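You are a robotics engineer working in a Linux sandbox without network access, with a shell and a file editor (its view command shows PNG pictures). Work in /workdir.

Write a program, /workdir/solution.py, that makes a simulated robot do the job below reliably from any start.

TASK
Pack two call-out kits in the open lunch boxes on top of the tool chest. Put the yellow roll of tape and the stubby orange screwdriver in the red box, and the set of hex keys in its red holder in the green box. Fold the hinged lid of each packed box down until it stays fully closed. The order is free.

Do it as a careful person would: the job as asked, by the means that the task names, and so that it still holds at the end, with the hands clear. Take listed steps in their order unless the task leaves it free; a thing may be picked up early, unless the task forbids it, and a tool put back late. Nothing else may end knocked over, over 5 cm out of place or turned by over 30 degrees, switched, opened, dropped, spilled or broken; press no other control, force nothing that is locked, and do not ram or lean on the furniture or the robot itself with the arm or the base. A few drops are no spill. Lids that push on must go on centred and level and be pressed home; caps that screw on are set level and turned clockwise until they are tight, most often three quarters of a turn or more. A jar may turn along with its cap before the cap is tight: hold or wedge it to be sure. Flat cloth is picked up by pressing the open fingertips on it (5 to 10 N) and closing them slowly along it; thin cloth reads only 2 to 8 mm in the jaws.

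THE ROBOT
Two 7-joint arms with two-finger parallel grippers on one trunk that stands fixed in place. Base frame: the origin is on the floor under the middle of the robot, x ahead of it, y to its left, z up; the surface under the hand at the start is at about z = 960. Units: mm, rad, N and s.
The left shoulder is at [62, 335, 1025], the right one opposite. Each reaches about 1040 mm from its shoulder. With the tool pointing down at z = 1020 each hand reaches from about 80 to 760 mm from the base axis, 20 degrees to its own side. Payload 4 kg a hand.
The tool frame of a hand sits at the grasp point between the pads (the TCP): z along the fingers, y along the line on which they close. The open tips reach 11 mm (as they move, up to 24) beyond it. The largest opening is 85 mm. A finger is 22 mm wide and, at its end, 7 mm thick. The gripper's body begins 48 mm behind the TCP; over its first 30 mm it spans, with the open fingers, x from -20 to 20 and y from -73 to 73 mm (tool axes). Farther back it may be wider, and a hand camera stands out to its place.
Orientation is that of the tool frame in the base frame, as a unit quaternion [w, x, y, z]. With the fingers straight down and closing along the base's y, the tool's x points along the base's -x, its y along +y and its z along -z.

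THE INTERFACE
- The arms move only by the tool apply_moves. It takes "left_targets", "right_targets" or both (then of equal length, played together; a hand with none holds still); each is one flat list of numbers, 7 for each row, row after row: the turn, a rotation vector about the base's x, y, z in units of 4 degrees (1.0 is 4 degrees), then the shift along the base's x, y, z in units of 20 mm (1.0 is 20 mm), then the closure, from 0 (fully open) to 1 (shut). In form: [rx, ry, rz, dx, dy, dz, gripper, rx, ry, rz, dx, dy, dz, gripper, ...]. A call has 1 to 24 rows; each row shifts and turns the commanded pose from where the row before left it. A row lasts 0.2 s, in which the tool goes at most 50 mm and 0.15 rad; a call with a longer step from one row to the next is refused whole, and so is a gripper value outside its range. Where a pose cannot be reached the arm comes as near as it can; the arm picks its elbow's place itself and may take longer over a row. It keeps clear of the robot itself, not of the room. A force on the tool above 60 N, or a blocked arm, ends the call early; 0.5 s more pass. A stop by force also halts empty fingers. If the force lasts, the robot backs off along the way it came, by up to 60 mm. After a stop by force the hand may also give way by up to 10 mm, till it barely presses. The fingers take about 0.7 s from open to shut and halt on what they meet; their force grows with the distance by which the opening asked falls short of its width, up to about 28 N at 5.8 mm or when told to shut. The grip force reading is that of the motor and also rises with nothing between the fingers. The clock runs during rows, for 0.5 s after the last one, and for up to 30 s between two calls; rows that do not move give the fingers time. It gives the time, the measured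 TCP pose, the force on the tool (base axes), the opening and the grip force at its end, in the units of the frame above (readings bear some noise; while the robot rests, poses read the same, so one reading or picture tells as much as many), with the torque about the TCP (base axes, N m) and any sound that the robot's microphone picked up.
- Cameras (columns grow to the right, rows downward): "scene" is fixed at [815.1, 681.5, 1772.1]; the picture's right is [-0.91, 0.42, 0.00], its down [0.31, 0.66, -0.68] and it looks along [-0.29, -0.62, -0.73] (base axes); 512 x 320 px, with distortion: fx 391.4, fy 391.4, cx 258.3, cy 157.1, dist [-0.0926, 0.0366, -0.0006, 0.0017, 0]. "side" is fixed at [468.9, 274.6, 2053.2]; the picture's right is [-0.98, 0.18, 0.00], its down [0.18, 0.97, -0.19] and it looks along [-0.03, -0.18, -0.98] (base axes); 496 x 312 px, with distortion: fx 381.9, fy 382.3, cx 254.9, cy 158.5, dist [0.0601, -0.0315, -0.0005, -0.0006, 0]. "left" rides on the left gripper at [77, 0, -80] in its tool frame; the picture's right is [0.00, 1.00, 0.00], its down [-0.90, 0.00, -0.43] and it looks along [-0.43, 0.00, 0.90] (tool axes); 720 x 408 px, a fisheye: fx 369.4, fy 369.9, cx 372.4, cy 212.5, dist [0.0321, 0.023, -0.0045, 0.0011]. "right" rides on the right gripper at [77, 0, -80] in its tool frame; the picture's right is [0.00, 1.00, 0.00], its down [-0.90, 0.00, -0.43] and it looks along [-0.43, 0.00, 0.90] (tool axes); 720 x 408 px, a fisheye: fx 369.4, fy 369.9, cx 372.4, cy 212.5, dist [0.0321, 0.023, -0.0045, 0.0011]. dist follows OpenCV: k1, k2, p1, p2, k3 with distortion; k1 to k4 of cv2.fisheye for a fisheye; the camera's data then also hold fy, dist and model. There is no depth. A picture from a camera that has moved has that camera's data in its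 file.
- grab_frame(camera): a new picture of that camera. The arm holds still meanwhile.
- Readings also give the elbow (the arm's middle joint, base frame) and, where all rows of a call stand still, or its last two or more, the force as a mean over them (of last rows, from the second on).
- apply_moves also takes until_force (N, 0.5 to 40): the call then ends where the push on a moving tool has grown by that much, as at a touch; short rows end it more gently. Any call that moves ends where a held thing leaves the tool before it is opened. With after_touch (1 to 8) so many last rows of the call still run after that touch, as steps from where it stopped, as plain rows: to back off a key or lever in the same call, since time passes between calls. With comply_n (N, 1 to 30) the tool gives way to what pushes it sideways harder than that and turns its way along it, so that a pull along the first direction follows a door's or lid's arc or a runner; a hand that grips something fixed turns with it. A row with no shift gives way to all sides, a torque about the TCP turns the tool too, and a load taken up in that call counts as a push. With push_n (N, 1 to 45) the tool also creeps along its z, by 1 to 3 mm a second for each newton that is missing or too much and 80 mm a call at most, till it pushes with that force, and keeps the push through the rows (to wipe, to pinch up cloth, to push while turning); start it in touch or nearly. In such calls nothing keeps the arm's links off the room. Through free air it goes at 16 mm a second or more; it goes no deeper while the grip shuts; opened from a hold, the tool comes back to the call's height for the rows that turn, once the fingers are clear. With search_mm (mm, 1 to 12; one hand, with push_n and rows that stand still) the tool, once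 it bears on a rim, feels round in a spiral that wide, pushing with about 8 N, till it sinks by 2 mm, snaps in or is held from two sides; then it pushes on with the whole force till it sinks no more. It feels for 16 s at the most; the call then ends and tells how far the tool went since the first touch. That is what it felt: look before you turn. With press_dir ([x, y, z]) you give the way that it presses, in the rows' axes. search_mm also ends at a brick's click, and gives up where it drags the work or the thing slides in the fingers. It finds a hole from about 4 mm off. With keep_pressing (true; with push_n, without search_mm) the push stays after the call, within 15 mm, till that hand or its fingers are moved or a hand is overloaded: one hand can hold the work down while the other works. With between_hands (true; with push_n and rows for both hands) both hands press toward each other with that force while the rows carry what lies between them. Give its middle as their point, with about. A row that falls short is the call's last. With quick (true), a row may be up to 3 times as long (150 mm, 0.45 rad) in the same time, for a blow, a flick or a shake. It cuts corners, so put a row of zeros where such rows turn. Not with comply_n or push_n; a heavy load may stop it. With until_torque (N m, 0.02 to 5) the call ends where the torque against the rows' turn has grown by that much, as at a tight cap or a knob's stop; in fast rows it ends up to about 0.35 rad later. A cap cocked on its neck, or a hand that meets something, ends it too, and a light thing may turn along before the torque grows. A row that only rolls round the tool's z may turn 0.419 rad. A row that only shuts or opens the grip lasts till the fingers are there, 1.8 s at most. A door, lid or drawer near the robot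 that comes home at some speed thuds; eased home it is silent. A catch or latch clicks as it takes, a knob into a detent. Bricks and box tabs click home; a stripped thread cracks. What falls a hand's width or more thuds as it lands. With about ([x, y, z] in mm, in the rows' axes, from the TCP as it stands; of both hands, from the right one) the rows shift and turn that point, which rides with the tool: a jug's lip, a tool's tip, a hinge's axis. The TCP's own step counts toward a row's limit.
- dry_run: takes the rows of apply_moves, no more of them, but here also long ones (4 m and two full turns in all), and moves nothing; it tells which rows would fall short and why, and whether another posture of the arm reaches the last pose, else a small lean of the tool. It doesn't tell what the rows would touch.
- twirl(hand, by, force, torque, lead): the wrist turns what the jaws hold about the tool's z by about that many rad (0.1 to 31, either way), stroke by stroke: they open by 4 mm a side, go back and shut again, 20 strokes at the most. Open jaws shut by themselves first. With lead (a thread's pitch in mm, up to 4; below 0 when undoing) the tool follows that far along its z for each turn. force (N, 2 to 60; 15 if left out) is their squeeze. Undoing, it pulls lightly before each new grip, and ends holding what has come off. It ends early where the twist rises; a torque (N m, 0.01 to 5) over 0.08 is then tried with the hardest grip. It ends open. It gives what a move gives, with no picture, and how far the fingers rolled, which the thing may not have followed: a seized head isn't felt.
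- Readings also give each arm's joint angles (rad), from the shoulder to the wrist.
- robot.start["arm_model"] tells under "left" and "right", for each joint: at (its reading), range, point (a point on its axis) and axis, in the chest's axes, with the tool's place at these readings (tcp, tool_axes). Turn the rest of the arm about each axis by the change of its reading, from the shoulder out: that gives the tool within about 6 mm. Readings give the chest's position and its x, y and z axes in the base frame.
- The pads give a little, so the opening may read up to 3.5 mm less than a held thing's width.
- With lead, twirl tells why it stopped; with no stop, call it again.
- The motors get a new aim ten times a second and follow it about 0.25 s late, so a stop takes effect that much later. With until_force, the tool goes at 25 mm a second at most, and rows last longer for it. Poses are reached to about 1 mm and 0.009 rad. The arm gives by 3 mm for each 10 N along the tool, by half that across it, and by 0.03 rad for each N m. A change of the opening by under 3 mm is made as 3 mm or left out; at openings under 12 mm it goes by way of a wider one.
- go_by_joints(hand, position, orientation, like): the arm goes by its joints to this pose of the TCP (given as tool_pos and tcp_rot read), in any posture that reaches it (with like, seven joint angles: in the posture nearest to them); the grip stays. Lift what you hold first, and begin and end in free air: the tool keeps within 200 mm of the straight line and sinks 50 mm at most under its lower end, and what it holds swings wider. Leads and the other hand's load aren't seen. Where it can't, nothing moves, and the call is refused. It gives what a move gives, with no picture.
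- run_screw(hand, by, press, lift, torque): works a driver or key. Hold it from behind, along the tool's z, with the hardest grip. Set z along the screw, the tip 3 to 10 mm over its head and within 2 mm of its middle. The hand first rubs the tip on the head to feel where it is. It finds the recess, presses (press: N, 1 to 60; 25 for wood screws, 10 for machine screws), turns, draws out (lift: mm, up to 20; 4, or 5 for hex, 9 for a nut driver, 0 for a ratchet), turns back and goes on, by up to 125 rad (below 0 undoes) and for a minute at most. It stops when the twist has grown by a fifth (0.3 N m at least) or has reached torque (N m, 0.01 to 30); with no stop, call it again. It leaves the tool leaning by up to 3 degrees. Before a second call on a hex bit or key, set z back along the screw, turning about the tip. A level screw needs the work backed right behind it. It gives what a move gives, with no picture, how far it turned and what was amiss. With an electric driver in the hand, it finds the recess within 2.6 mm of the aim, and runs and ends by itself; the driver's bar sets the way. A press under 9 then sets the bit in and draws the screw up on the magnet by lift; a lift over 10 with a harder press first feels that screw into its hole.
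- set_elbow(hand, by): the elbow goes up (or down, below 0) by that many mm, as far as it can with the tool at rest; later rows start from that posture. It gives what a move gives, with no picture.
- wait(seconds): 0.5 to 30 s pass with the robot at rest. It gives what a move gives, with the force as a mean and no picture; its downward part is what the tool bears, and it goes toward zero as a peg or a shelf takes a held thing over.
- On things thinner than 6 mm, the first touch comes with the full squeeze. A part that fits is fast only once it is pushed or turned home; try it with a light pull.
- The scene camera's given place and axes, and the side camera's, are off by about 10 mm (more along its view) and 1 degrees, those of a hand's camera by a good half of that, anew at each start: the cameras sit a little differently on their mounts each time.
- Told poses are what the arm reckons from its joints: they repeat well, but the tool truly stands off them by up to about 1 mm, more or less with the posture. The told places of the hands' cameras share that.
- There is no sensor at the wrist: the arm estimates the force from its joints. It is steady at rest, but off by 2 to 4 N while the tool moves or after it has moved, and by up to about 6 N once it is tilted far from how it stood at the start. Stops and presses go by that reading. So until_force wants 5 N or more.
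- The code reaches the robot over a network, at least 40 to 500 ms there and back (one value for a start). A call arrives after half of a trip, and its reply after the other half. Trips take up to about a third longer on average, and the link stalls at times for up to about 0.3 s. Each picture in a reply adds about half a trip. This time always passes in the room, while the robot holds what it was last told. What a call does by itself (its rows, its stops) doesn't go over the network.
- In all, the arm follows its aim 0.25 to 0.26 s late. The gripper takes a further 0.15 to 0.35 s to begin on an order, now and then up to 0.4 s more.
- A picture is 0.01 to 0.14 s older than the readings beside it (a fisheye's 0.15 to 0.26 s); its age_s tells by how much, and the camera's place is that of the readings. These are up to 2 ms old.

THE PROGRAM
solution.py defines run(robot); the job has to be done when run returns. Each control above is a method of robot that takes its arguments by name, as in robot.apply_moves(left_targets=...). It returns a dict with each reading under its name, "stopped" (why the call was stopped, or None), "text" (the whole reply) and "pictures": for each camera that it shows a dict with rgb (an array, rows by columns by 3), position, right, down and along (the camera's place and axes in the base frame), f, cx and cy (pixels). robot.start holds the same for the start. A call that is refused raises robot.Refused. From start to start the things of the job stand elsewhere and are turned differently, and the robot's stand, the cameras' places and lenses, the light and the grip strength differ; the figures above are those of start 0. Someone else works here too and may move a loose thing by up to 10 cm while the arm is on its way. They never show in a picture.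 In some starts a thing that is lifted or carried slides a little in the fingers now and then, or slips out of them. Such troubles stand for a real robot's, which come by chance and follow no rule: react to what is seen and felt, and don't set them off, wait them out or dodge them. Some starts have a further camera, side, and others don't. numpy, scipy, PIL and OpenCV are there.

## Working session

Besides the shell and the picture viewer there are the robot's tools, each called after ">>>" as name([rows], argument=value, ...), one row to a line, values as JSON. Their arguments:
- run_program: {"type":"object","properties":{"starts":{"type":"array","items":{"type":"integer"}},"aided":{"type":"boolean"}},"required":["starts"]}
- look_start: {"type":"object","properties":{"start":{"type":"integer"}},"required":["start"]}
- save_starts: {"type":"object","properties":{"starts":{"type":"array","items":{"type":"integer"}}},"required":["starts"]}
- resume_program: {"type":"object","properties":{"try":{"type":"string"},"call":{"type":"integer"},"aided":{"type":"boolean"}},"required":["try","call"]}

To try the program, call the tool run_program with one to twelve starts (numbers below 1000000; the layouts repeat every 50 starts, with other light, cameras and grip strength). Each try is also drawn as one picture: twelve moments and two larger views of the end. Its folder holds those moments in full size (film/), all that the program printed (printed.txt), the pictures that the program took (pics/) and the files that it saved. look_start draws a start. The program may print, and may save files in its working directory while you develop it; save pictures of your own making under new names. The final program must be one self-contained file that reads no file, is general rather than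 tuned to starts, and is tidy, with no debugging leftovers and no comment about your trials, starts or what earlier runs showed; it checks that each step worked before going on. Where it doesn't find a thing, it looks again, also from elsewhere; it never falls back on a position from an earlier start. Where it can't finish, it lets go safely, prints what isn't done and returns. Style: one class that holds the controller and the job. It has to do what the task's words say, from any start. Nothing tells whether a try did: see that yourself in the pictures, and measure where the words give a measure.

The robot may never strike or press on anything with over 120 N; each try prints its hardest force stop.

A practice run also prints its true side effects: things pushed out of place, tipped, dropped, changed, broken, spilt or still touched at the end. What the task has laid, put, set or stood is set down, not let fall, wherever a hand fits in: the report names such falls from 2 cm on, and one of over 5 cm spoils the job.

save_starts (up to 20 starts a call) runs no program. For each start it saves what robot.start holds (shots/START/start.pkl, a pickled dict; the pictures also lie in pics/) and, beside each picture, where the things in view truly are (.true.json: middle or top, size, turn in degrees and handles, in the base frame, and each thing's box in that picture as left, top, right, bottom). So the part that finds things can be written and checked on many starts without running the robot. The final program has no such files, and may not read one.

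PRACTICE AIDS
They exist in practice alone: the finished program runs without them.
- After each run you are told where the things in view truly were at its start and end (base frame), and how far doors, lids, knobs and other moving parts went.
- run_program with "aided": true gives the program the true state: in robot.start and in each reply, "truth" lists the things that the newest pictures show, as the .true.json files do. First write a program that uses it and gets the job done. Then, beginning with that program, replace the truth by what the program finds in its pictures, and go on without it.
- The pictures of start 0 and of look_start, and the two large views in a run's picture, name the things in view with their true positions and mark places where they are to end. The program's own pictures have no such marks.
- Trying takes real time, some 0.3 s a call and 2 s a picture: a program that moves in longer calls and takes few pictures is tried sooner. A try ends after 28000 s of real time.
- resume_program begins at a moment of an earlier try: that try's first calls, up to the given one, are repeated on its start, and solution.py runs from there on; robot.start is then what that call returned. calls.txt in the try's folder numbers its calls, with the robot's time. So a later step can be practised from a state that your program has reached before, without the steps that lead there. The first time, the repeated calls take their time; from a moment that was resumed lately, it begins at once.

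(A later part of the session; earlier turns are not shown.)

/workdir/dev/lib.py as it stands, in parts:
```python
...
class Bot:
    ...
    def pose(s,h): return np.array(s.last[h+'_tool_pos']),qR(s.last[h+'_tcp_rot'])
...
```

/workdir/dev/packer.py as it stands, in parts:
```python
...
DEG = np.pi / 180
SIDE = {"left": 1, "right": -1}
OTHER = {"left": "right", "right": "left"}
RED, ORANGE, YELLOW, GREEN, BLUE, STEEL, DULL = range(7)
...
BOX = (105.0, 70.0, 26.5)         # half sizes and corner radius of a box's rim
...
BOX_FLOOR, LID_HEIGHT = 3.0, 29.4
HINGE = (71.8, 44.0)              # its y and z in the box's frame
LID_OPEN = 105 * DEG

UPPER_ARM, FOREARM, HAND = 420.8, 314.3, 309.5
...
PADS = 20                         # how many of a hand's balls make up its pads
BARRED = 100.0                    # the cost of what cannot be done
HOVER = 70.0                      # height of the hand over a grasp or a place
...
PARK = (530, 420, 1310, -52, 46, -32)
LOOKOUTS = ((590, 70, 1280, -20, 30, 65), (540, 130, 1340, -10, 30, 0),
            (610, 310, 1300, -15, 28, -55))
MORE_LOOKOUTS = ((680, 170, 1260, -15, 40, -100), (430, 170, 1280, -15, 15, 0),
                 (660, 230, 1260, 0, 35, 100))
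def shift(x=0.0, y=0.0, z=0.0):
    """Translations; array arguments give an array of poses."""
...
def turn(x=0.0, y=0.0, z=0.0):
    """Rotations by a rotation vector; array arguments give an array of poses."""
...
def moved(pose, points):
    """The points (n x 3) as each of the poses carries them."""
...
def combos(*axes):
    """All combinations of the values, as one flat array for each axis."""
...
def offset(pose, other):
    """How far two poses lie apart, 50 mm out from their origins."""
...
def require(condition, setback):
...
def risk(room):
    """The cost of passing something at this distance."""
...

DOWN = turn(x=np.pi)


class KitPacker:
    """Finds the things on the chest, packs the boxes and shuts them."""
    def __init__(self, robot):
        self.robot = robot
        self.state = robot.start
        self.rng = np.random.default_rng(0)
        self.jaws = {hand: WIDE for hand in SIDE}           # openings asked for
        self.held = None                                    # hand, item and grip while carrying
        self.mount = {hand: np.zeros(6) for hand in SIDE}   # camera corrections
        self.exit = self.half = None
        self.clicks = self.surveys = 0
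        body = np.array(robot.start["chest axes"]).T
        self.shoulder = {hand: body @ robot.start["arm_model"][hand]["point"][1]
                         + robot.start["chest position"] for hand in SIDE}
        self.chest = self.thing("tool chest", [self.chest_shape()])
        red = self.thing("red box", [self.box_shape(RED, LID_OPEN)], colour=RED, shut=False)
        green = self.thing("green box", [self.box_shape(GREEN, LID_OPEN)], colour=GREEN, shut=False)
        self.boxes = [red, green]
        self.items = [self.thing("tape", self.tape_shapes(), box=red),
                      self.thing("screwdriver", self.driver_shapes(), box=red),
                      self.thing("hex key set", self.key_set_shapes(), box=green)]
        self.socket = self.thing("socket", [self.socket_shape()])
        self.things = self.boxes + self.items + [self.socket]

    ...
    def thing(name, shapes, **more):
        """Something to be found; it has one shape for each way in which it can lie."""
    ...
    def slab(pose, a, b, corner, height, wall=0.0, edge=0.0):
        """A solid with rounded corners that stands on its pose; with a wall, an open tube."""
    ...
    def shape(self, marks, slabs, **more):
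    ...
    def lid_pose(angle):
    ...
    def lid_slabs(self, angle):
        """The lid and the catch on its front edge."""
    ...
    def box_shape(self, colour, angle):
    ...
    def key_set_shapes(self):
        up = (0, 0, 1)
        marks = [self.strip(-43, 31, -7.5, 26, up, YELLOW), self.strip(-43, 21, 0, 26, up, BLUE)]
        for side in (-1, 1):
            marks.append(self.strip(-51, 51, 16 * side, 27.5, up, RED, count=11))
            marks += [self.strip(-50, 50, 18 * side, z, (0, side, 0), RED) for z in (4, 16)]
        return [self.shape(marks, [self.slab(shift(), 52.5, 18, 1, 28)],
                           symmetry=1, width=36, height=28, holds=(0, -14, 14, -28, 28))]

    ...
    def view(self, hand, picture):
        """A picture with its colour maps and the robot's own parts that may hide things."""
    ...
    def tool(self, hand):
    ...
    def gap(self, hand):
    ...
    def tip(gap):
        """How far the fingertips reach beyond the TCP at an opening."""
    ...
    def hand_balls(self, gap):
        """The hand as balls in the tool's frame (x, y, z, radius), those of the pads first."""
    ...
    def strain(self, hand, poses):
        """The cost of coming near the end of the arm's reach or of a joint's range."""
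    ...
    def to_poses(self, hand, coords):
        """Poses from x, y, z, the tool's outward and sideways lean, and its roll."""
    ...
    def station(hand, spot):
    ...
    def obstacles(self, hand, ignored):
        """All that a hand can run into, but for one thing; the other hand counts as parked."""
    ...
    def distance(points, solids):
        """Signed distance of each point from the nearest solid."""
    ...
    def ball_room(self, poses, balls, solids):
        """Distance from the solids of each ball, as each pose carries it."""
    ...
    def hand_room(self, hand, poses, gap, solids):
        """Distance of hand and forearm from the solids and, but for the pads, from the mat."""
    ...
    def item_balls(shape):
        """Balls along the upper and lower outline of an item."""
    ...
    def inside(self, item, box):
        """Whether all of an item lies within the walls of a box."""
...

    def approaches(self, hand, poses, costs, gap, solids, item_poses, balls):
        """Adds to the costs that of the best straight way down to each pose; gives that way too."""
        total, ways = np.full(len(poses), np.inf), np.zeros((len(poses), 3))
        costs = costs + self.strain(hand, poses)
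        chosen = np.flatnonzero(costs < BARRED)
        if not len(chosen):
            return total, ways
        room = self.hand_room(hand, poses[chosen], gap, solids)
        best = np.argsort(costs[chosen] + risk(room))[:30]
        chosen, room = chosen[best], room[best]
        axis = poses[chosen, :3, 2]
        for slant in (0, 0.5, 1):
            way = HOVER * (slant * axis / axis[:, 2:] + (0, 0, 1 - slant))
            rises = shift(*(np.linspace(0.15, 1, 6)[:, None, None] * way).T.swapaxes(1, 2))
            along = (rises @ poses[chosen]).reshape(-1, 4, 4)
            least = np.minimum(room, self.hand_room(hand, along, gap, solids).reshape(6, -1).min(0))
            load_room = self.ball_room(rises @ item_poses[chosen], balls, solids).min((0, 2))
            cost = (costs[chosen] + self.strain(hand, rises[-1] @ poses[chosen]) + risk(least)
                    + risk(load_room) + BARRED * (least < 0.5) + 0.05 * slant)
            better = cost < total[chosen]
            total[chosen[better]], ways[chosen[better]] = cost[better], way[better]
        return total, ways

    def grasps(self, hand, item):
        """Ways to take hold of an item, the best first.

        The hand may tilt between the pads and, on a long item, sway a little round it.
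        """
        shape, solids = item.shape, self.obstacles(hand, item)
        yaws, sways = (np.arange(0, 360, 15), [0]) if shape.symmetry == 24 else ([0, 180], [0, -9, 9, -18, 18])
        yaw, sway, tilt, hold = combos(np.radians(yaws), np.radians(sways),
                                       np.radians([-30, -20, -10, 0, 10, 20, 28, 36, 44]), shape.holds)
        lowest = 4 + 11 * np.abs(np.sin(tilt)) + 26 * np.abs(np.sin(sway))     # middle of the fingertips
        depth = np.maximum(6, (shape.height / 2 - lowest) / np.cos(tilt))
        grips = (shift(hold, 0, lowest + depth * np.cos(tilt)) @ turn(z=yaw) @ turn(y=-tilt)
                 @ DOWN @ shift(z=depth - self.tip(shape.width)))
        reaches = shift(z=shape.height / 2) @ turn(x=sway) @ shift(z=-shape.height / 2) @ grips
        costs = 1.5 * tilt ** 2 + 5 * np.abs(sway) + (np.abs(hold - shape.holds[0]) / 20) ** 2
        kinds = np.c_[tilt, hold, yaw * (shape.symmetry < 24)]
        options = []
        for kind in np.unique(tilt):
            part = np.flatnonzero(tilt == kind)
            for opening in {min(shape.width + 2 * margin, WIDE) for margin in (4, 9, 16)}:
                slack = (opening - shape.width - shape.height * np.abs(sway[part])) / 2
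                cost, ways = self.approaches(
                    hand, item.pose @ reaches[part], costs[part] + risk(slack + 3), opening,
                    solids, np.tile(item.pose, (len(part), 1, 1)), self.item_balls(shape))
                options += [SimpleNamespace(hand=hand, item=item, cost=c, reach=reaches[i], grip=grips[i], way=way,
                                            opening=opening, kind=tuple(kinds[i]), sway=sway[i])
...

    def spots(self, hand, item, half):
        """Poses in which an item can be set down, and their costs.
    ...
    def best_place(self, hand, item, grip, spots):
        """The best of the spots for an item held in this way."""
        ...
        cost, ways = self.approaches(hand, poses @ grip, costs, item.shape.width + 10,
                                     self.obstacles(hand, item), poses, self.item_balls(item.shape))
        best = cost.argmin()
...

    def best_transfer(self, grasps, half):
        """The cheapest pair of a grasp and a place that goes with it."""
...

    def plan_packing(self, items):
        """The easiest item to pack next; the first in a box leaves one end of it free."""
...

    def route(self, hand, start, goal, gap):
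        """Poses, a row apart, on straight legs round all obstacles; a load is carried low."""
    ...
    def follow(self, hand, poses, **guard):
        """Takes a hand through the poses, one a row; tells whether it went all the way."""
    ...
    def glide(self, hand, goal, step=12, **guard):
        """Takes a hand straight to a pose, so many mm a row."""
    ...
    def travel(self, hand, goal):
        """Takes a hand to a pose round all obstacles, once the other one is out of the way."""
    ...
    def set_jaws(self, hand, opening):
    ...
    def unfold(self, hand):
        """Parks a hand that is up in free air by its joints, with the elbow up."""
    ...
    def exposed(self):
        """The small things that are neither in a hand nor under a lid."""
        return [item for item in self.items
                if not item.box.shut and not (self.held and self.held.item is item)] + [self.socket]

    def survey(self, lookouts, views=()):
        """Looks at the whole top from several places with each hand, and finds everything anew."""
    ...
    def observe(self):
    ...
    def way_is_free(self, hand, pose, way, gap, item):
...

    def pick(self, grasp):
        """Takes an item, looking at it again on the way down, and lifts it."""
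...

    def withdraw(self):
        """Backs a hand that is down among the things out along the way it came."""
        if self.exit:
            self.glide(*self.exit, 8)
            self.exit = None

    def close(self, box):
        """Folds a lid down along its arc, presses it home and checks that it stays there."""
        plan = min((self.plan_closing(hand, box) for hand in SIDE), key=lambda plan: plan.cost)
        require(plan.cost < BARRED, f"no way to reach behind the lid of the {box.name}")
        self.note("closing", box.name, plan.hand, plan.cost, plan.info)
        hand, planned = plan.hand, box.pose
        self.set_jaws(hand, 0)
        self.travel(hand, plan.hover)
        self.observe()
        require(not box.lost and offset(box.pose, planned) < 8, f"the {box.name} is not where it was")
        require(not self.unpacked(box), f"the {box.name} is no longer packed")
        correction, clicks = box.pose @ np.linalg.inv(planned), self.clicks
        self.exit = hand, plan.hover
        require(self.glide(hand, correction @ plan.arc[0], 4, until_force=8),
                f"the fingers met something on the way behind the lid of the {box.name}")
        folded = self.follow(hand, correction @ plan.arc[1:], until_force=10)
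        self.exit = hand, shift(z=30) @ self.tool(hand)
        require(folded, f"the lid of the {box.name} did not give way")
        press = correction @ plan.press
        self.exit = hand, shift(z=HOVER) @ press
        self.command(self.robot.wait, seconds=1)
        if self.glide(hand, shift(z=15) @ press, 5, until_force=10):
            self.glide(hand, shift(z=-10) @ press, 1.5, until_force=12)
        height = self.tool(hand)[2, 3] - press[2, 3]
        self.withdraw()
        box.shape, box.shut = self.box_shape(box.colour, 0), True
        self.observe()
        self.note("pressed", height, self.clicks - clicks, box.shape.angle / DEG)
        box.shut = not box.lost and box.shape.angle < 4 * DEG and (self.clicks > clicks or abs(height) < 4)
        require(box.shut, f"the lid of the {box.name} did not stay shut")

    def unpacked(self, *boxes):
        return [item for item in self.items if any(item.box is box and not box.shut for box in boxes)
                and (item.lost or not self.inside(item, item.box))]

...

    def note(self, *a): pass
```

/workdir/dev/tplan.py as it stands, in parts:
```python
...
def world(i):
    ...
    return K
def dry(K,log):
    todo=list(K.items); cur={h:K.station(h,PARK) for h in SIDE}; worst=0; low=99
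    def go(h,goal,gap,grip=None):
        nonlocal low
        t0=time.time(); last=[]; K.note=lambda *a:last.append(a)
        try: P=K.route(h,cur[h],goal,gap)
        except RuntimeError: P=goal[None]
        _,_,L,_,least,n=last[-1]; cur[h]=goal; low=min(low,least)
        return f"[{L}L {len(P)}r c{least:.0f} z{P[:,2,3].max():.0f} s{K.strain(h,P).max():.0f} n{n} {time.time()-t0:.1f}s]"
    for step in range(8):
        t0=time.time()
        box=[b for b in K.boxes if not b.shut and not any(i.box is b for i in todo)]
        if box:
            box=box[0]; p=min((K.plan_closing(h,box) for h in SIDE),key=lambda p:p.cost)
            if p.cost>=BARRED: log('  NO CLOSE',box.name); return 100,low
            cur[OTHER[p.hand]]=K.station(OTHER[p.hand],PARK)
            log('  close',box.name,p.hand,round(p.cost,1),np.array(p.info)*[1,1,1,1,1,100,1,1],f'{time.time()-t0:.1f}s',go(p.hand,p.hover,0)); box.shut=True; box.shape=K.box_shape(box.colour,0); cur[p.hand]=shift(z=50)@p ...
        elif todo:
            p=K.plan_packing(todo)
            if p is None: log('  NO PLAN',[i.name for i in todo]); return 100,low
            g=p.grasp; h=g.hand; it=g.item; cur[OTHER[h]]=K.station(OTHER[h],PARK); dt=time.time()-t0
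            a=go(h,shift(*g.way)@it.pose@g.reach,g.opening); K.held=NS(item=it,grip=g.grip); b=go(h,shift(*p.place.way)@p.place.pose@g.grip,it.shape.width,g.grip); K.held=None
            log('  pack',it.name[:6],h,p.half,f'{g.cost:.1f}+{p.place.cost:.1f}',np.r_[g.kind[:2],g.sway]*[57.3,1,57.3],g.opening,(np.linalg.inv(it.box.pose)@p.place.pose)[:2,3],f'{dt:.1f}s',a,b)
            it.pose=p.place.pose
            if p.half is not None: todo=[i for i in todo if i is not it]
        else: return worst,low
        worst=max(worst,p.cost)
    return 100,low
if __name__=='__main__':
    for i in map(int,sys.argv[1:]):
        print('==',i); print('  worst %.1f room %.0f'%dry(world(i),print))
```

```bash
cd /workdir/dev; cat > t4.py <<'EOF'
from tplan import *
for i,b in ((21,1),(22,1),(31,0),(27,0),(10,1),(26,0)):
  K=world(i); box=K.boxes[b]; start=box.shape.angle; balls=K.hand_balls(0); lid=box.pose@K.lid_pose(start); LS=[(box.pose,s) for s in K.lid_slabs(start)]
  print('==',i,box.pose[:2,3],np.degrees(np.arctan2(box.pose[1,0],box.pose[0,0])).round())
  for hand in SIDE:
    n=60000; r=np.random.default_rng(0)
    x=r.uniform(-95,95,n); depth=r.uniform(10,70,n); le=np.c_[r.uniform(0,75,n),r.uniform(-60,60,n),r.uniform(-150,150,n)]*DEG
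    tips=moved(lid,np.c_[x,depth-BOX[1],np.full(n,LID_HEIGHT)])
    poses=K.to_poses(hand,np.c_[tips,le])@shift(z=4-K.tip(0))
    ok=K.strain(hand,poses)<3; poses,x,depth,le=poses[ok],x[ok],depth[ok],le[ok]; n=len(x)
    if not n: print(hand,'none'); continue
    near,far=np.zeros(n),np.full(n,64.)
    for _ in range(7):
        m=(near+far)/2; c=K.ball_room(shift(*np.outer(lid[:3,2],m))@poses,balls,LS).min(1)>0; near,far=np.where(c,near,m),np.where(c,m,far)
    poses=shift(*np.outer(lid[:3,2],far))@poses
    room,pts=K.ball_room(poses,balls,LS),moved(poses,balls[:,:3]); contact=pts[np.arange(n),room.argmin(1)]; on=moved(np.linalg.inv(lid),contact)
    fw=moved(box.pose@K.lid_pose(start-0.005),on)-contact; fw/=np.linalg.norm(fw,axis=1,keepdims=True)
    sq=K.distance(contact,LS)-K.distance(contact+fw,LS); pads=moved(np.linalg.inv(lid),pts[:,:PADS])
    bite=BOX[1]+HINGE[0]-4-np.hypot(pads[...,1]-HINGE[0],pads[...,2]).min(1)+3.7
    st=K.strain(hand,shift(*np.outer(lid[:3,2],15+0*far))@poses); rest=room[:,PADS:].min(1)
    good=np.flatnonzero((st<2)&(room.argmin(1)<PADS)&(rest>1)&(far<63))
    for k in good[np.argsort(-(sq[good]+np.minimum(bite[good],12)/30))][:4]: print(hand,np.r_[x[k],depth[k],le[k]/DEG,100*sq[k],bite[k],st[k],rest[k],far[k]],room[k].argmin())
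EOF
OMP_NUM_THREADS=1 python3 t4.py
```

```text
== 21 [ 714. -216.] -102.0
left [-91.1  39.2  71.9 -45.9 -82.3  79.4  43.2   1.1   2.1  18. ] 13
left [-91.3  58.3  70.7 -47.1 -81.5  75.7  61.3   1.    3.2  17.5] 13
left [-92.7  44.8  72.7 -53.4  11.6  69.2  50.    1.9   2.8  14.5] 12
left [-93.3  63.3  62.3 -39.5 -76.8  68.8  62.2   1.4   5.5  16.5] 13
right [89.5 49.1 37.7 54.8 49.5 92.2 45.3  0.   4.3 14. ] 6
right [ 92.2  29.4  34.1  57.6 -87.2  91.1  28.1   0.8   9.8  13. ] 11
right [ 93.2  38.2  32.3  55.  -97.4  90.6  34.8   1.1  11.1  13.5] 11
right [93.5 30.3 43.3 55.6 68.4 90.1 27.   0.  11.7 14. ] 6
== 22 [ 712. -200.] -108.0
right [  94.3   32.1   30.6   56.5 -112.2   95.2   28.     1.6   18.    12. ] 5
right [88.9 43.6 46.7 59.9 50.3 94.1 41.8  0.   8.9 13.5] 7
right [88.2 35.9 29.6 48.3 49.  93.8 32.8  0.8  8.5 14. ] 6
right [88.3 51.5 27.2 48.1 66.5 93.6 45.4  1.1  5.9 14. ] 6
== 31 [773. 192.] -111.0
left [94.2 37.  47.3 53.9 68.4 71.5 35.9  1.9  4.2 17.5] 12
left [ 94.1  67.2  44.9  57.6 149.8  62.6  64.5   2.    1.1  15. ] 14
left [89.4 51.8 47.8 59.6 55.9 47.1 51.6  2.   3.1 19. ] 16
left [92.8 46.9 54.9 57.  68.6 41.3 48.3  0.2  1.4 19.5] 16
right [ 85.   22.5  58.1  49.7 -36.1  96.7  24.5   1.4  12.3   9. ] 5
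right [75.  25.8 62.7 55.8 62.7 96.5 24.4  1.7  9.1 11.5] 7
right [ 90.   29.5  67.8  55.4 -41.   96.3  30.9   0.5  16.9   9.5] 5
right [80.1 24.3 64.  55.5 90.7 96.3 22.   1.1 10.3 12.5] 6
== 27 [740. 223.] -136.0
left [82.4 24.6 40.4 59.8 32.7 96.5 24.   0.  10.9 13.5] 7
left [84.7 31.  30.1 47.9 63.7 96.  26.8  1.5  9.8 14. ] 6
left [  84.4   24.8   32.    53.3 -110.4   95.9   20.4    1.8   11.    13.5] 11
left [84.3 24.1 30.4 38.4 43.4 95.9 22.6  1.3 10.8 14. ] 6
right [76.4 18.6 46.9 45.3 62.4 96.8 16.7  0.  25.  11.5] 1
right [ 34.4  21.5  61.2  56.6 135.3  96.8  22.9   0.2   1.1   9.5] 0
right [57.1 16.4 56.  29.1 64.1 96.8 16.   0.   8.  12. ] 1
right [  77.6   14.5   61.2   47.1 -147.4   96.8   15.4    1.6   23.1   11.5] 4
== 10 [ 665. -233.] -90.0
left [-87.2  30.8  61.7 -48.1 -55.8  95.8  30.7   0.1   9.7  14. ] 6
left [-92.5  19.1  57.  -53.9  29.3  95.5  21.6   0.8  15.    7.5] 0
left [-93.7  32.8  60.3 -56.2 -66.1  95.1  33.2   0.4  19.3  11.5] 1
left [-87.2  28.3  63.2 -55.9 -50.3  95.1  30.2   0.4  12.7  14. ] 6
right [91.  46.  26.7 58.6 52.5 92.3 40.7  0.9  7.3 14.5] 6
right [93.4 38.8 25.5 59.7 33.4 91.4 36.4  1.6  9.1 13. ] 7
right [  94.3   32.1   30.6   56.5 -112.2   90.6   28.     1.4    8.9   14. ] 11
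right [93.2 43.2 24.6 52.9 45.4 89.3 39.1  1.6  6.4 14. ] 6
== 26 [715. 269.] -32.0
left [-78.8  19.9  19.7 -40.7  45.   96.8  19.6   0.   15.1   8.5] 4
left [-55.9  13.8  25.2 -46.9  -7.1  96.8  13.5   0.   14.   11.5] 0
left [-38.9  13.3  26.4 -57.4   1.4  96.8  13.6   0.   11.7  11. ] 0
left [-69.9  18.2  15.2 -52.  -91.7  96.8  16.3   1.5  16.7  11.5] 1
```

```bash
cd /workdir/dev; python3 - <<'EOF'
s=open('packer.py').read()
def rep(a,b,n=1):
    global s
    assert s.count(a)>=1,a
    s=s.replace(a,b)
def block(a,b,new):
    global s
    i=s.index(a); j=s.index(b,i); s=s[:i]+new+s[j:]
block("    def approaches(self","    def grasps(self",'''    def approaches(self, hand, poses, costs, gap, solids, item=None, item_poses=None):
        """Adds to the costs that of the best straight way out from each pose; gives those ways too.

        An item, at one of its poses for each, has to come out along with the hand.
        """
        total, ways = np.full(len(poses), np.inf), np.zeros((len(poses), 3))
        costs = costs + self.strain(hand, poses)
        chosen = np.flatnonzero(costs < BARRED)
        if not len(chosen):
            return total, ways
        room = self.hand_room(hand, poses[chosen], gap, solids)
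        best = np.argsort(costs[chosen] + risk(room))[:24]
        chosen, room = chosen[best], room[best]
        for slant in (0, 0.5, 1):
            way = (0, 0, 1 - slant) - slant * poses[chosen, :3, 2]
            way *= HOVER / np.linalg.norm(way, axis=1, keepdims=True)
            rises = shift(*(np.linspace(1 / 6, 1, 6)[:, None, None] * way).T.swapaxes(1, 2))
            along = rises @ poses[chosen]
            rooms = np.minimum(room, self.hand_room(hand, along.reshape(-1, 4, 4), gap, solids).reshape(6, -1))
            risks = risk(rooms) + BARRED * (rooms < 0.5)
            if item:
                risks += risk(self.ball_room(rises @ item_poses[chosen], self.item_balls(item.shape), solids).min(2))
            for count, penalty in ((6, 0), (3, 2)):
                cost = (costs[chosen] + self.strain(hand, along[count - 1]) + risks[:count].max(0)
                        + penalty + 0.05 * slant)
                better = cost < total[chosen]
                total[chosen[better]], ways[chosen[better]] = cost[better], way[better] * count / 6
        return total, ways

''')
rep("solids, np.tile(item.pose, (len(part), 1, 1)), self.item_balls(shape))","solids, item, np.tile(item.pose, (len(part), 1, 1)))")
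rep("self.obstacles(hand, item), poses, self.item_balls(item.shape))","self.obstacles(hand, item), item, poses)")
rep("holds=(0, -14, 14, -28, 28)","holds=(0, -16, 16, -32, 32)")
block("    def plan_packing(self","    def route(self",'''    def plan_packing(self, items, aside=False):
        """The easiest item to pack next, or else to set aside for a new grasp.

        The first of two items for a box leaves one end of it free.
        """
        grasps = {item.name: sorted((grasp for hand in SIDE for grasp in self.grasps(hand, item)),
                                    key=lambda grasp: grasp.cost) for item in items}
        if aside:
            return cheapest(self.best_transfer(options, None) for options in grasps.values())
        plans = []
        for box in self.boxes:
            names = [item.name for item in items if item.box is box]
            if len(names) == 1:
                plans.append(self.best_transfer(grasps[names[0]], 0))
            elif names:
                splits = [[self.best_transfer(grasps[name], half * end) for name, end in zip(names, (1, -1))]
                          for half in (1, -1)]
                plans += min(splits, key=lambda pair: sum(plan.cost for plan in pair))
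        return cheapest(plans)

    def plan_folding(self, hand, box, end):
        """An arc on which the shut fingers push a lid from behind until it stands at an angle."""
        start, balls = box.shape.angle, self.hand_balls(0)
        lid, lid_solids = box.pose @ self.lid_pose(start), [(box.pose, slab) for slab in self.lid_slabs(start)]
        x, y, *leans = self.rng.uniform((-92, -58, 0, -1.05, -2.4), (92, -25, 1.2, 1.05, 2.4), (12000, 5)).T
        tips = moved(lid, np.c_[x, y, np.full(len(x), LID_HEIGHT)])
        poses = self.to_poses(hand, np.c_[tips, np.transpose(leans)]) @ shift(z=4 - self.tip(0))
        costs = (x / 100) ** 2 + 0.5 * (leans[0] ** 2 + leans[1] ** 2) + 0.05 * np.abs(leans[2])
        chosen = np.argsort(np.maximum(self.strain(hand, poses), 1), kind="stable")[:2000]
        poses, costs = poses[chosen], costs[chosen]

        near, far = np.zeros(len(poses)), np.full(len(poses), 64.0)     # back off until the hand just touches
        for _ in range(7):
            middle = (near + far) / 2
            clear = self.ball_room(shift(*np.outer(lid[:3, 2], middle)) @ poses, balls, lid_solids).min(1) > 0
            near, far = np.where(clear, near, middle), np.where(clear, middle, far)
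        poses = shift(*np.outer(lid[:3, 2], far)) @ poses
        touching = self.ball_room(poses, balls, lid_solids).argmin(1)
        contact = moved(poses, balls[:, :3])[np.arange(len(poses)), touching]

        def swept(angle):
            return moved(box.pose @ self.lid_pose(angle) @ np.linalg.inv(lid), contact) - contact

        forward = swept(start - 0.005)
        forward /= np.linalg.norm(forward, axis=1, keepdims=True)
        square = self.distance(contact, lid_solids) - self.distance(contact + forward, lid_solids)
        overlap = -self.ball_room(poses, balls[:PADS], [(lid, self.slab(shift(z=-500), *BOX, 1000))]).min(1)
        angles = np.linspace(start + 9 * DEG, end, 12)
        arcs = np.stack([shift(*swept(angle).T) @ poses for angle in angles], 1)
        costs += (3 * (1 - square) ** 2 + risk(overlap - 8) + BARRED * ((touching >= PADS) | (square < 0.4))
                  + self.strain(hand, arcs[:, 0]) + self.strain(hand, arcs[:, -1]))

        others = self.obstacles(hand, box) + [(box.pose, box.shape.slabs[0])]
        lids = [[(box.pose, slab) for slab in self.lid_slabs(min(angle, start))] for angle in angles]
        best = SimpleNamespace(cost=BARRED)
        for i in np.argsort(costs)[:150]:
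            if costs[i] >= best.cost:
                break
            arc = arcs[i]
            room = min(self.hand_room(hand, arc, 0, others).min(),
                       *(self.ball_room(arc[:k + 1], balls[PADS:], solids).min() for k, solids in enumerate(lids)))
            if room > 1:
                (entering,), (way_in,) = self.approaches(hand, arc[:1], 0, 0, others + lids[0])
                (leaving,), (way_out,) = self.approaches(hand, arc[-4:-3], 0, 0, others + lids[-1])
                cost = costs[i] + risk(room) + (entering + leaving) / 2
                if cost < best.cost and max(entering, leaving) < BARRED:
                    best = SimpleNamespace(cost=cost, hand=hand, box=box, end=end, arc=arc,
                                           hover=shift(*way_in) @ arc[0], exit=[arc[-4], shift(*way_out) @ arc[-4]],
                                           info=(x[chosen[i]], *(np.degrees(lean[chosen[i]]) for lean in leans), square[i], overlap[i], room))
        return best

    def plan_pressing(self, hand, box):
        """A pose in which the shut fingers rest on the front of a closed lid."""
        outward, sideways, roll = np.radians(combos(range(0, 51, 10), (0, -20, 20), range(-90, 91, 45)))
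        spot = (box.pose @ (0, -42, HINGE[1] + LID_HEIGHT, 1))[:3]
        poses = self.to_poses(hand, np.c_[np.tile(spot, (len(roll), 1)), outward, sideways, roll])
        pads = moved(poses, self.hand_balls(0)[:PADS, :3])
        lowest = pads[np.arange(len(roll)), pads[..., 2].argmin(1)] - (0, 0, 3.7)
        poses = shift(*(spot - lowest).T) @ poses
        costs = outward ** 2 + sideways ** 2 + 0.1 * np.abs(roll) + offset(self.tool(hand), poses[0]) / 500
        cost, ways = self.approaches(hand, shift(z=15) @ poses, costs, 0, self.obstacles(hand, None))
        best = cost.argmin()
        return SimpleNamespace(cost=cost[best], hand=hand, box=box, pose=poses[best],
                               hover=shift(*ways[best]) @ shift(z=15) @ poses[best])

    def options(self):
        """What could be done next, as pairs of an action and its plan, the most welcome first."""
        for box in self.boxes:
            if box.shut or self.unpacked(box):
                continue
            if box.shape.angle < 10 * DEG:
                yield self.press, cheapest(self.plan_pressing(hand, box) for hand in SIDE)
            else:
                end = LID_FALLS if box.shape.angle > LID_FALLS + 10 * DEG else 5 * DEG
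                yield self.fold, cheapest(self.plan_folding(hand, box, end) for hand in SIDE)
        items = self.unpacked(*self.boxes)
        if not items:
            return
        yield self.pick, self.plan_packing(items)
        for box in self.boxes:      # a lid that leans over an item is set upright
            if box.shape.angle > LID_UPRIGHT + 10 * DEG:
                leaning, box.shape = box.shape, self.box_shape(box.colour, LID_UPRIGHT)
                then = self.plan_packing(items).cost
                box.shape = leaning
                plan = cheapest(self.plan_folding(hand, box, LID_UPRIGHT) for hand in SIDE)
                plan.cost += then + 2
                yield self.fold, plan
        plan = self.plan_packing(items, aside=True)
        plan.cost += 2 * EASY
        yield self.pick, plan

''')
rep('''DOWN = turn(x=np.pi)
''','''def cheapest(plans):
    return min(plans, key=lambda plan: plan.cost)


DOWN = turn(x=np.pi)
''')
rep("LID_OPEN = 105 * DEG\n","LID_OPEN, LID_UPRIGHT = 105 * DEG, 86 * DEG\nLID_FALLS = 48 * DEG              # from here a lid goes on by its own weight\n")
rep("BARRED = 100.0                    # the cost of what cannot be done","EASY, BARRED = 10.0, 100.0        # costs: of what is done at once, of what cannot be done")
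rep('''        return [item for item in self.items
                if not item.box.shut and not (self.held and self.held.item is item)] + [self.socket]''',
'''        return [item for item in self.items if not (self.held and self.held.item is item)
                and (item.box.shape.angle > LID_FALLS or self.unpacked(item.box))] + [self.socket]''')
block("    def pick(self","    def note(self",'''    def withdraw(self):
        """Backs a hand that is down among the things out by the way planned for that."""
        while self.exit:
            self.glide(*self.exit[0], 8)
            self.exit.pop(0)

    def pick(self, plan):
        """Takes an item, looking at it again on the way down, and lifts it."""
        grasp = plan.grasp
        hand, item, planned = grasp.hand, grasp.item, grasp.item.pose
        self.note("picking", item.name, hand, plan.half, grasp.cost, plan.place.cost,
                  np.degrees(grasp.kind[0]), np.degrees(grasp.sway), grasp.kind[1], grasp.opening, grasp.way)
        self.set_jaws(hand, grasp.opening)
        self.travel(hand, shift(*grasp.way) @ planned @ grasp.reach)
        self.exit = [(hand, self.tool(hand))]
        for share in (0.45, 0):
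            self.observe()
            require(not item.lost and offset(item.pose, planned) < 10
                    and self.way_is_free(hand, item.pose @ grasp.reach, grasp.way, grasp.opening, item),
                    f"things are not where they were round the {item.name}")
            require(self.glide(hand, shift(*share * grasp.way) @ item.pose @ grasp.reach, 4, until_force=8),
                    f"the fingers met something on the way to the {item.name}")
        self.set_jaws(hand, 0)
        self.note("gripped", item.name, self.gap(hand))
        gripped = abs(self.gap(hand) - item.shape.width) < 7
        if not gripped:
            self.set_jaws(hand, grasp.opening)
        require(gripped, f"the fingers did not close on the {item.name}")
        self.held = SimpleNamespace(hand=hand, item=item, grip=grasp.grip, half=plan.half)
        self.exit = [(hand, shift(*grasp.way) @ self.tool(hand))]
        self.withdraw()

    def put(self):
        """Sets the held item down by touch, in its box or else on the mat, and looks at it there."""
        hand, item, grip, half = self.held.hand, self.held.item, self.held.grip, self.held.half
        box, planned = item.box, item.box.pose
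        place = self.best_place(hand, item, grip, self.spots(hand, item, half))
        if box.lost or place.cost >= BARRED:
            half, place = None, self.best_place(hand, item, grip, self.spots(hand, item, None))
        require(place.cost < BARRED, f"there is no room to set the {item.name} down")
        self.note("putting", item.name, half, place.cost, place.way)
        self.travel(hand, shift(*place.way) @ place.pose @ grip)
        self.observe()
        goal = place.pose @ grip
        if half is not None:
            require(not box.lost and offset(box.pose, planned) < 8, f"the {box.name} is not where it was")
            goal = box.pose @ np.linalg.inv(planned) @ goal
        require(self.way_is_free(hand, goal, place.way, self.gap(hand), item),
                f"something is where the {item.name} was to go")
        self.exit = [(hand, shift(*place.way) @ goal)]
        if self.glide(hand, shift(*10 * place.way / place.way[2]) @ goal, 4, until_force=8):
            self.glide(hand, shift(z=-6) @ goal, 1.5, until_force=7)
        height = self.tool(hand)[2, 3] - goal[2, 3]
        self.note("touched", height)
        require(height < 12, f"the {item.name} met something on its way down")
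        self.held, item.pose = None, goal @ np.linalg.inv(grip)
        self.set_jaws(hand, item.shape.width + 10)
        self.withdraw()
        self.observe()

    def reach_lid(self, plan):
        """Brings the shut fingers near a lid; gives how its box has shifted since the plan was made."""
        box, planned = plan.box, plan.box.pose
        self.set_jaws(plan.hand, 0)
        self.travel(plan.hand, plan.hover)
        angle, unpacked = box.shape.angle, len(self.unpacked(box))
        self.observe()
        require(not box.lost and offset(box.pose, planned) < 8 and abs(box.shape.angle - angle) < 5 * DEG
                and len(self.unpacked(box)) == unpacked, f"the {box.name} is not as it was")
        self.exit = [(plan.hand, plan.hover)]
        return box.pose @ np.linalg.inv(planned)

    def fold(self, plan):
        """Pushes a lid along its arc and sees where it ends up."""
        hand, box = plan.hand, plan.box
        self.note("folding", box.name, hand, plan.cost, plan.end / DEG, plan.info)
        correction, clicks = self.reach_lid(plan), self.clicks
        require(self.glide(hand, correction @ plan.arc[0], 5, until_force=10),
                f"the fingers met something behind the lid of the {box.name}")
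        require(self.follow(hand, correction @ plan.arc[1:], until_force=10),
                f"the lid of the {box.name} did not give way")
        self.exit = [(hand, correction @ pose) for pose in plan.exit]
        self.withdraw()
        box.clicked = self.clicks > clicks
        box.shape = self.box_shape(box.colour, 0 if box.clicked else plan.end)
        self.observe()

    def press(self, plan):
        """Presses a lid home; it is shut if its catch has clicked or it stays at a shut lid's height."""
        hand, box = plan.hand, plan.box
        self.note("pressing", box.name, hand, plan.cost)
        goal, clicks = self.reach_lid(plan) @ plan.pose, self.clicks
        if self.glide(hand, shift(z=15) @ goal, 5, until_force=10):
            self.glide(hand, shift(z=-14) @ goal, 1.5, until_force=10 if box.clicked else 25)
        height = self.tool(hand)[2, 3] - goal[2, 3]
        self.withdraw()
        box.clicked = box.clicked or self.clicks > clicks
        self.note("pressed", height, box.clicked, box.shape.angle / DEG)
        box.shut = -10 < height < (4 if box.clicked else -3)
        require(box.shut, f"the lid of the {box.name} did not go home")

    def unpacked(self, *boxes):
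        return [item for item in self.items for box in boxes
                if item.box is box and (item.lost or not self.inside(item, box))]

    def step(self):
        """Does the next part of the job that the state of things calls for."""
        if self.held:
            return self.put()
        if not any(thing.lost for thing in self.boxes + self.items):
            choices = [(None, SimpleNamespace(cost=BARRED))]
            for choice in self.options():
                choices.append(choice)
                if choice[1].cost < EASY:
                    break
            action, plan = min(choices, key=lambda choice: choice[1].cost)
            if action:
                return action(plan)
        self.surveys += 1
        self.survey(LOOKOUTS if self.surveys % 2 else LOOKOUTS + MORE_LOOKOUTS)

    def run(self):
        views = [self.view(hand, self.state["pictures"][hand]) for hand in SIDE]
        for hand in ("right", "left"):
            self.unfold(hand)
        self.survey(LOOKOUTS, views)
        for _ in range(30):
            if all(box.shut for box in self.boxes) or self.surveys > 3:
                break
            try:
                self.step()
            except (RuntimeError, self.robot.Refused) as setback:
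                print(f"Trying again: {setback}.")
                self.withdraw()
                self.observe()
        self.withdraw()
        for hand in SIDE:
            self.travel(hand, self.station(hand, PARK))

''')
rep("        self.exit = self.half = None\n","        self.exit = []                                      # hands and poses on the way back out\n")
rep("colour=RED, shut=False)","colour=RED, shut=False, clicked=False)")
rep("colour=GREEN, shut=False)","colour=GREEN, shut=False, clicked=False)")
open('packer.py','w').write(s)

s=open('tplan.py').read()
block("def dry(K,log):","if __name__",'''def dry(K,log):
    cur={h:K.station(h,PARK) for h in SIDE}; worst=0; low=99; K.tool=lambda h:cur[h]
    def go(h,goal,gap):
        nonlocal low
        cur[OTHER[h]]=K.station(OTHER[h],PARK)
        t0=time.time(); last=[]; K.note=lambda *a:last.append(a)
        try: P=K.route(h,cur[h],goal,gap)
        except RuntimeError: P=goal[None]
        _,_,L,_,least,n=last[-1]; cur[h]=goal; low=min(low,least)
        return f"[{L}L {len(P)}r c{least:.0f} z{P[:,2,3].max():.0f} s{K.strain(h,P).max():.0f}]"
    for step in range(12):
        t0=time.time()
        if all(b.shut for b in K.boxes): return worst,low
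        ch=[(None,NS(cost=BARRED))]
        for c in K.options():
            ch.append(c)
            if c[1].cost<EASY: break
        act,p=min(ch,key=lambda c:c[1].cost); dt=f'{time.time()-t0:.1f}s'
        if not act: log('  NO PLAN',[i.name for i in K.unpacked(*K.boxes)],[b.shut for b in K.boxes]); return 100,low
        if act==K.fold:
            log('  fold',p.box.name,p.hand,round(p.cost,1),round(p.end/DEG),np.array(p.info)*[1,1,1,1,100,1,1],dt,go(p.hand,p.hover,0)); p.box.shape=K.box_shape(p.box.colour,p.end*(p.end>1)); cur[p.hand]=p.exit[-1]
        elif act==K.press:
            log('  press',p.box.name,p.hand,round(p.cost,1),dt,go(p.hand,p.hover,0)); p.box.shut=True
        else:
            g=p.grasp; h=g.hand; it=g.item
            a=go(h,shift(*g.way)@it.pose@g.reach,g.opening); K.held=NS(item=it,grip=g.grip); pl=K.best_place(h,it,g.grip,K.spots(h,it,p.half)); b=go(h,shift(*pl.way)@pl.pose@g.grip,it.shape.width); K.held=None
            log('  pack',it.name[:6],h,p.half,f'{g.cost:.1f}+{pl.cost:.1f}',np.r_[g.kind[:2],g.sway]*[57.3,1,57.3],g.opening,(np.linalg.inv(it.box.pose)@pl.pose)[:2,3],round(np.linalg.norm(g.way)),round(np.linalg.norm(pl.way)),dt,a,b)
            it.pose=pl.pose
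        worst=max(worst,p.cost)
    return 100,low
''')
open('tplan.py','w').write(s)
EOF
export OMP_NUM_THREADS=1; python3 tplan.py 0 5 26 > /tmp/p0 & python3 tplan.py 7 21 22 31; wait; cat /tmp/p0
```

```text
== 7
  pack screwd left -1 0.2+0.6 [  0. -21.   0.] 68 [-46. -10.] 70 70 3.1s [2L 23r c34 z1308 s0] [4L 27r c17 z1206 s0]
  pack tape left 0 2.6+2.9 [-30.   0.   0.] 80 [44.  0.] 70 70 1.3s [4L 41r c13 z1258 s0] [3L 52r c17 z1060 s1]
  fold red box right 0.5 48 [ 15.   34.4  20.  -33.6  96.2  34.9  20.6] 2.2s [1L 15r c49 z1305 s0]
  press red box left 1.1 0.0s [1L 14r c85 z1303 s0]
  fold green box left 7.4 86 [ -7.4  37.3 -17.9  66.1  96.6  30.2  25.5] 4.7s [1L 19r c54 z1178 s0]
  pack hex ke right 0 4.2+0.6 [ 28. -16. -18.] 68 [-11.   0.] 70 70 0.9s [3L 27r c13 z1306 s0] [4L 35r c12 z1153 s0]
  fold green box right 0.5 48 [ 15.3  13.  -26.  -39.7  96.1  36.6  20.7] 2.3s [3L 17r c19 z1246 s0]
  press green box right 0.8 0.0s [1L 11r c85 z1203 s0]
  worst 7.4 room 12
== 21
  pack screwd left -1 0.2+0.6 [-10. -25.   0.] 68 [-46. -10.] 70 70 3.4s [1L 18r c56 z1302 s0] [1L 23r c28 z1061 s0]
  pack hex ke right 0 0.5+0.6 [10.  0.  0.] 68 [11.  0.] 70 70 1.8s [1L 23r c56 z1305 s0] [1L 18r c25 z1060 s0]
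  pack tape left 0 0.4+0.8 [10.  0.  0.] 85.0 [ 44. -10.] 70 70 0.9s [2L 16r c65 z1303 s0] [2L 13r c22 z1059 s0]
  fold red box left 0.5 48 [  -6.5   15.2  -26.9 -103.7   96.3   32.6   19.6] 2.0s [3L 32r c22 z1253 s0]
  press red box left 0.9 0.0s [1L 20r c85 z1207 s0]
  NO PLAN [] [True, False]
  worst 100.0 room 22
== 22
  pack tape left 1 0.5+0.8 [20.  0.  0.] 85.0 [ 46. -10.] 70 70 2.9s [2L 20r c65 z1305 s0] [2L 14r c16 z1063 s0]
  pack screwd left 0 5.3+0.8 [ 28. -25.   0.] 44 [-44.   0.] 70 70 1.6s [2L 18r c16 z1094 s0] [2L 20r c26 z1062 s0]
  fold red box left 0.5 48 [ 17.7  18.3 -26.   55.   96.5  28.6  22.9] 2.5s [3L 22r c22 z1250 s0]
  press red box left 1.0 0.0s [1L 12r c81 z1206 s0]
  pack hex ke right 0 2.8+0.8 [-30.   0.   0.] 68 [11.  0.] 70 70 0.9s [1L 21r c47 z1304 s0] [2L 42r c20 z1062 s0]
  fold green box right 3.8 48 [ 89.9  36.9  52.4 115.2  79.7  18.9   9.3] 0.2s [2L 14r c27 z1161 s0]
  press green box right 1.0 0.0s [1L 27r c85 z1203 s0]
  worst 6.1 room 16
== 31
  pack hex ke right 0 0.5+0.4 [10.  0.  0.] 68 [-11.  -0.] 70 70 3.0s [1L 13r c56 z1299 s0] [1L 18r c25 z1061 s0]
  fold green box left 1.0 48 [-32.5  40.4 -30.1 -37.2  96.5  27.3  15.4] 1.8s [1L 15r c47 z1305 s0]
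  press green box left 1.3 0.0s [1L 11r c81 z1207 s0]
  pack tape left -1 0.7+0.9 [28.  0.  0.] 85.0 [-46.  10.] 70 70 1.9s [1L 13r c62 z1135 s0] [2L 12r c34 z1069 s0]
  pack screwd left 0 5.1+1.0 [ 20. -21.   9.] 68 [44. -0.] 70 70 0.8s [2L 31r c43 z1098 s1] [3L 32r c23 z1071 s1]
  fold red box right 2.8 48 [86.1 61.7 34.9 89.3 95.5 26.1 11.2] 0.3s [1L 23r c42 z1306 s0]
  press red box left 1.4 0.0s [1L 11r c81 z1301 s0]
  worst 6.2 room 23
== 0
  pack hex ke right 0 0.2+0.3 [10.  0.  0.] 68 [11.  0.] 70 70 2.9s [1L 20r c56 z1303 s0] [2L 13r c23 z1073 s0]
  fold green box right 1.5 48 [76.3 27.9 55.6 64.9 95.8 34.  17.9] 1.0s [3L 26r c26 z1181 s0]
  press green box right 1.0 0.0s [1L 20r c85 z1195 s0]
  pack screwd left -1 0.3+0.7 [ 20. -25.   0.] 68 [-46. -10.] 70 70 1.9s [1L 16r c56 z1301 s0] [2L 22r c31 z1076 s0]
  pack tape left 0 2.8+1.0 [-20.   0.   0.] 85.0 [44. 10.] 70 70 0.7s [2L 26r c31 z1133 s0] [1L 16r c28 z1058 s0]
  fold red box right 1.5 48 [70.  49.2 31.7 52.4 96.7 24.9 17.1] 1.3s [1L 16r c51 z1304 s0]
  press red box left 1.1 0.0s [1L 12r c85 z1302 s0]
  worst 3.8 room 23
== 5
  pack hex ke right 0 0.1+0.3 [0. 0. 0.] 68 [-11.  -0.] 70 70 2.6s [1L 16r c51 z1301 s0] [2L 19r c24 z1075 s0]
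  fold green box left 0.9 48 [-46.2  32.9 -35.7 -51.6  96.3  32.3  19.2] 2.3s [1L 15r c56 z1304 s0]
  press green box right 1.1 0.0s [1L 13r c85 z1303 s0]
  pack screwd left -1 2.5+0.6 [  0. -25. -18.] 68 [-46. -10.] 70 70 2.1s [2L 21r c48 z1306 s0] [1L 17r c25 z1068 s0]
  pack tape left 0 2.4+0.8 [20.  0.  0.] 85.0 [ 44. -10.] 70 70 0.7s [4L 25r c28 z1227 s0] [3L 37r c16 z1061 s0]
  fold red box right 0.6 48 [-14.6  33.7 -35.2 -76.9  96.3  34.2  25.1] 2.8s [1L 20r c42 z1306 s0]
  press red box right 1.3 0.0s [1L 18r c81 z1196 s0]
  worst 3.2 room 16
== 26
  pack hex ke right 0 0.4+0.3 [20.  0.  0.] 68 [0. 0.] 70 70 2.4s [1L 13r c56 z1299 s0] [1L 18r c24 z1062 s0]
  fold green box left 0.5 48 [ -8.7  29.4 -27.   73.1  96.6  29.7  24.4] 2.6s [1L 12r c53 z1304 s0]
  press green box left 1.4 0.0s [1L 16r c85 z1192 s0]
  pack tape left 1 1.0+0.7 [20.  0.  0.] 85.0 [46. 10.] 70 70 1.8s [1L 22r c50 z1140 s0] [1L 22r c24 z1057 s0]
  pack screwd left 0 2.7+0.6 [ 20. -21.  -9.] 68 [-44.   0.] 70 70 0.8s [2L 22r c44 z1087 s0] [2L 21r c30 z1072 s0]
  fold red box left 1.6 48 [-66.4  24.5 -51.3 -44.3  96.7  25.   16.1] 0.9s [3L 19r c35 z1256 s0]
  press red box left 0.9 0.0s [1L 16r c85 z1207 s0]
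  worst 3.3 room 24
```

```bash
cd /workdir/dev; cat > t5.py <<'EOF'
from tplan import *
import inspect,textwrap,packer
src=textwrap.dedent(inspect.getsource(KitPacker.plan_folding))
src=src.replace("        if room > 1:","        print(hand,round(costs[i],1),np.r_[x[chosen[i]],[np.degrees(l[chosen[i]]) for l in leans],100*square[i],overlap[i]],[round(float(self.hand_room(hand,arc,0,[o]).min())) for o in others],round(min(self.ball_room(arc[:k + 1], balls[PADS:], solids).min() for k, solids in enumerate(lids)),1))\n        if room > 1:")
src=src.replace("            cost = costs[i] +","            print('   ',entering,leaving)\n            cost = costs[i] +")
src=src.replace("    others = self.obst","    print(hand,'reachable',(self.strain(hand,poses)<BARRED).sum(),'pads',((self.strain(hand,poses)<BARRED)&(touching<PADS)).sum(),'sq',((self.strain(hand,poses)<BARRED)&(touching<PADS)&(square>0.4)).sum(),'arc0',((self.strain(hand,arcs[:,0])<BARRED)&(touching<PADS)&(square>0.4)).sum())\n    others = self.obst")
ns=dict(vars(packer)); exec(src,ns)
K=world(int(sys.argv[1])); print(K.chest.pose[:2,3]); b=int(sys.argv[2])
K.boxes[1-b].shape=K.box_shape(RED,0)
for it in K.items: it.pose=None
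for h in SIDE: print(ns['plan_folding'](K,h,K.boxes[b],LID_FALLS).cost)
EOF
OMP_NUM_THREADS=1 python3 t5.py 21 1 | head -50
```

```text
[609.   0.]
left reachable 46 pads 3 sq 3 arc0 0
100.0
right reachable 1557 pads 21 sq 21 arc0 17
right 1.8 [85.4 36.  59.4 23.8 87.3 27. ] [88, 60, 63, -73, 38, 88, 88, 88, 88, 88, 88, 81] 1.5
right 1.9 [83.9 47.6 56.9 43.6 84.4 26.3] [104, 78, 79, -63, 54, 104, 104, 104, 104, 104, 104, 94] 5.7
right 1.9 [87.  43.9 52.4 42.6 76.5 24.6] [108, 80, 78, -63, 58, 108, 108, 108, 108, 108, 108, 95] 7.5
right 2.0 [ 87.1  37.2  59.8 110.   83.8  25.6] [53, 42, 53, -34, 3, 53, 53, 53, 53, 53, 53, 53] 3.4
right 2.1 [87.  45.7 51.4 17.6 69.9 22.4] [115, 84, 76, -69, 65, 115, 115, 115, 115, 115, 115, 98] 5.0
right 2.1 [90.7 39.9 44.4 -2.3 67.2 21. ] [116, 82, 76, -43, 83, 134, 134, 134, 134, 134, 134, 95] 3.2
right 2.2 [84.9 37.2 49.5 60.4 55.2 27.4] [113, 78, 80, -62, 69, 119, 119, 119, 119, 119, 119, 90] 4.0
right 2.3 [ 87.6  50.4  58.6 -13.2  79.2  24.1] [105, 72, 92, -47, 55, 105, 105, 105, 105, 105, 105, 95] 1.3
right 2.3 [ 84.4  46.4  57.4 135.8  73.1  22.3] [70, 70, 70, -36, 20, 70, 70, 70, 70, 70, 70, 70] 1.0
right 2.3 [81.5 33.8 24.8 22.6 60.2 27.4] [116, 81, 55, -34, 87, 144, 144, 144, 144, 144, 144, 94] 0.3
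right 2.4 [78.5 40.6 54.7 43.1 56.  22.4] [118, 86, 65, -69, 68, 118, 118, 118, 118, 118, 118, 99] 2.9
right 2.6 [75.9 33.9 29.  32.5 60.6 26.2] [122, 87, 57, -40, 95, 147, 147, 147, 147, 147, 147, 102] 0.7
right 2.6 [ 90.2  48.2  45.6 -41.7  67.9  18.7] [118, 85, 96, -30, 76, 126, 126, 126, 126, 126, 126, 98] -0.3
right 2.6 [90.4 47.9 40.2 51.5 45.6 24.4] [113, 79, 91, -49, 65, 115, 115, 115, 115, 115, 115, 87] 3.7
right 2.8 [86.1 43.5 47.6 79.8 42.1 22.1] [115, 73, 89, -42, 65, 115, 115, 115, 115, 115, 115, 93] 0.9
right 3.4 [89.9 31.8 42.  78.6 47.4 24.6] [106, 72, 93, -44, 73, 123, 123, 123, 123, 123, 123, 82] 3.2
right 3.6 [ 88.7  30.1  47.6 129.2  82.1  25.3] [92, 71, 92, -33, 42, 92, 92, 92, 92, 92, 92, 88] 0.6
100.0
```

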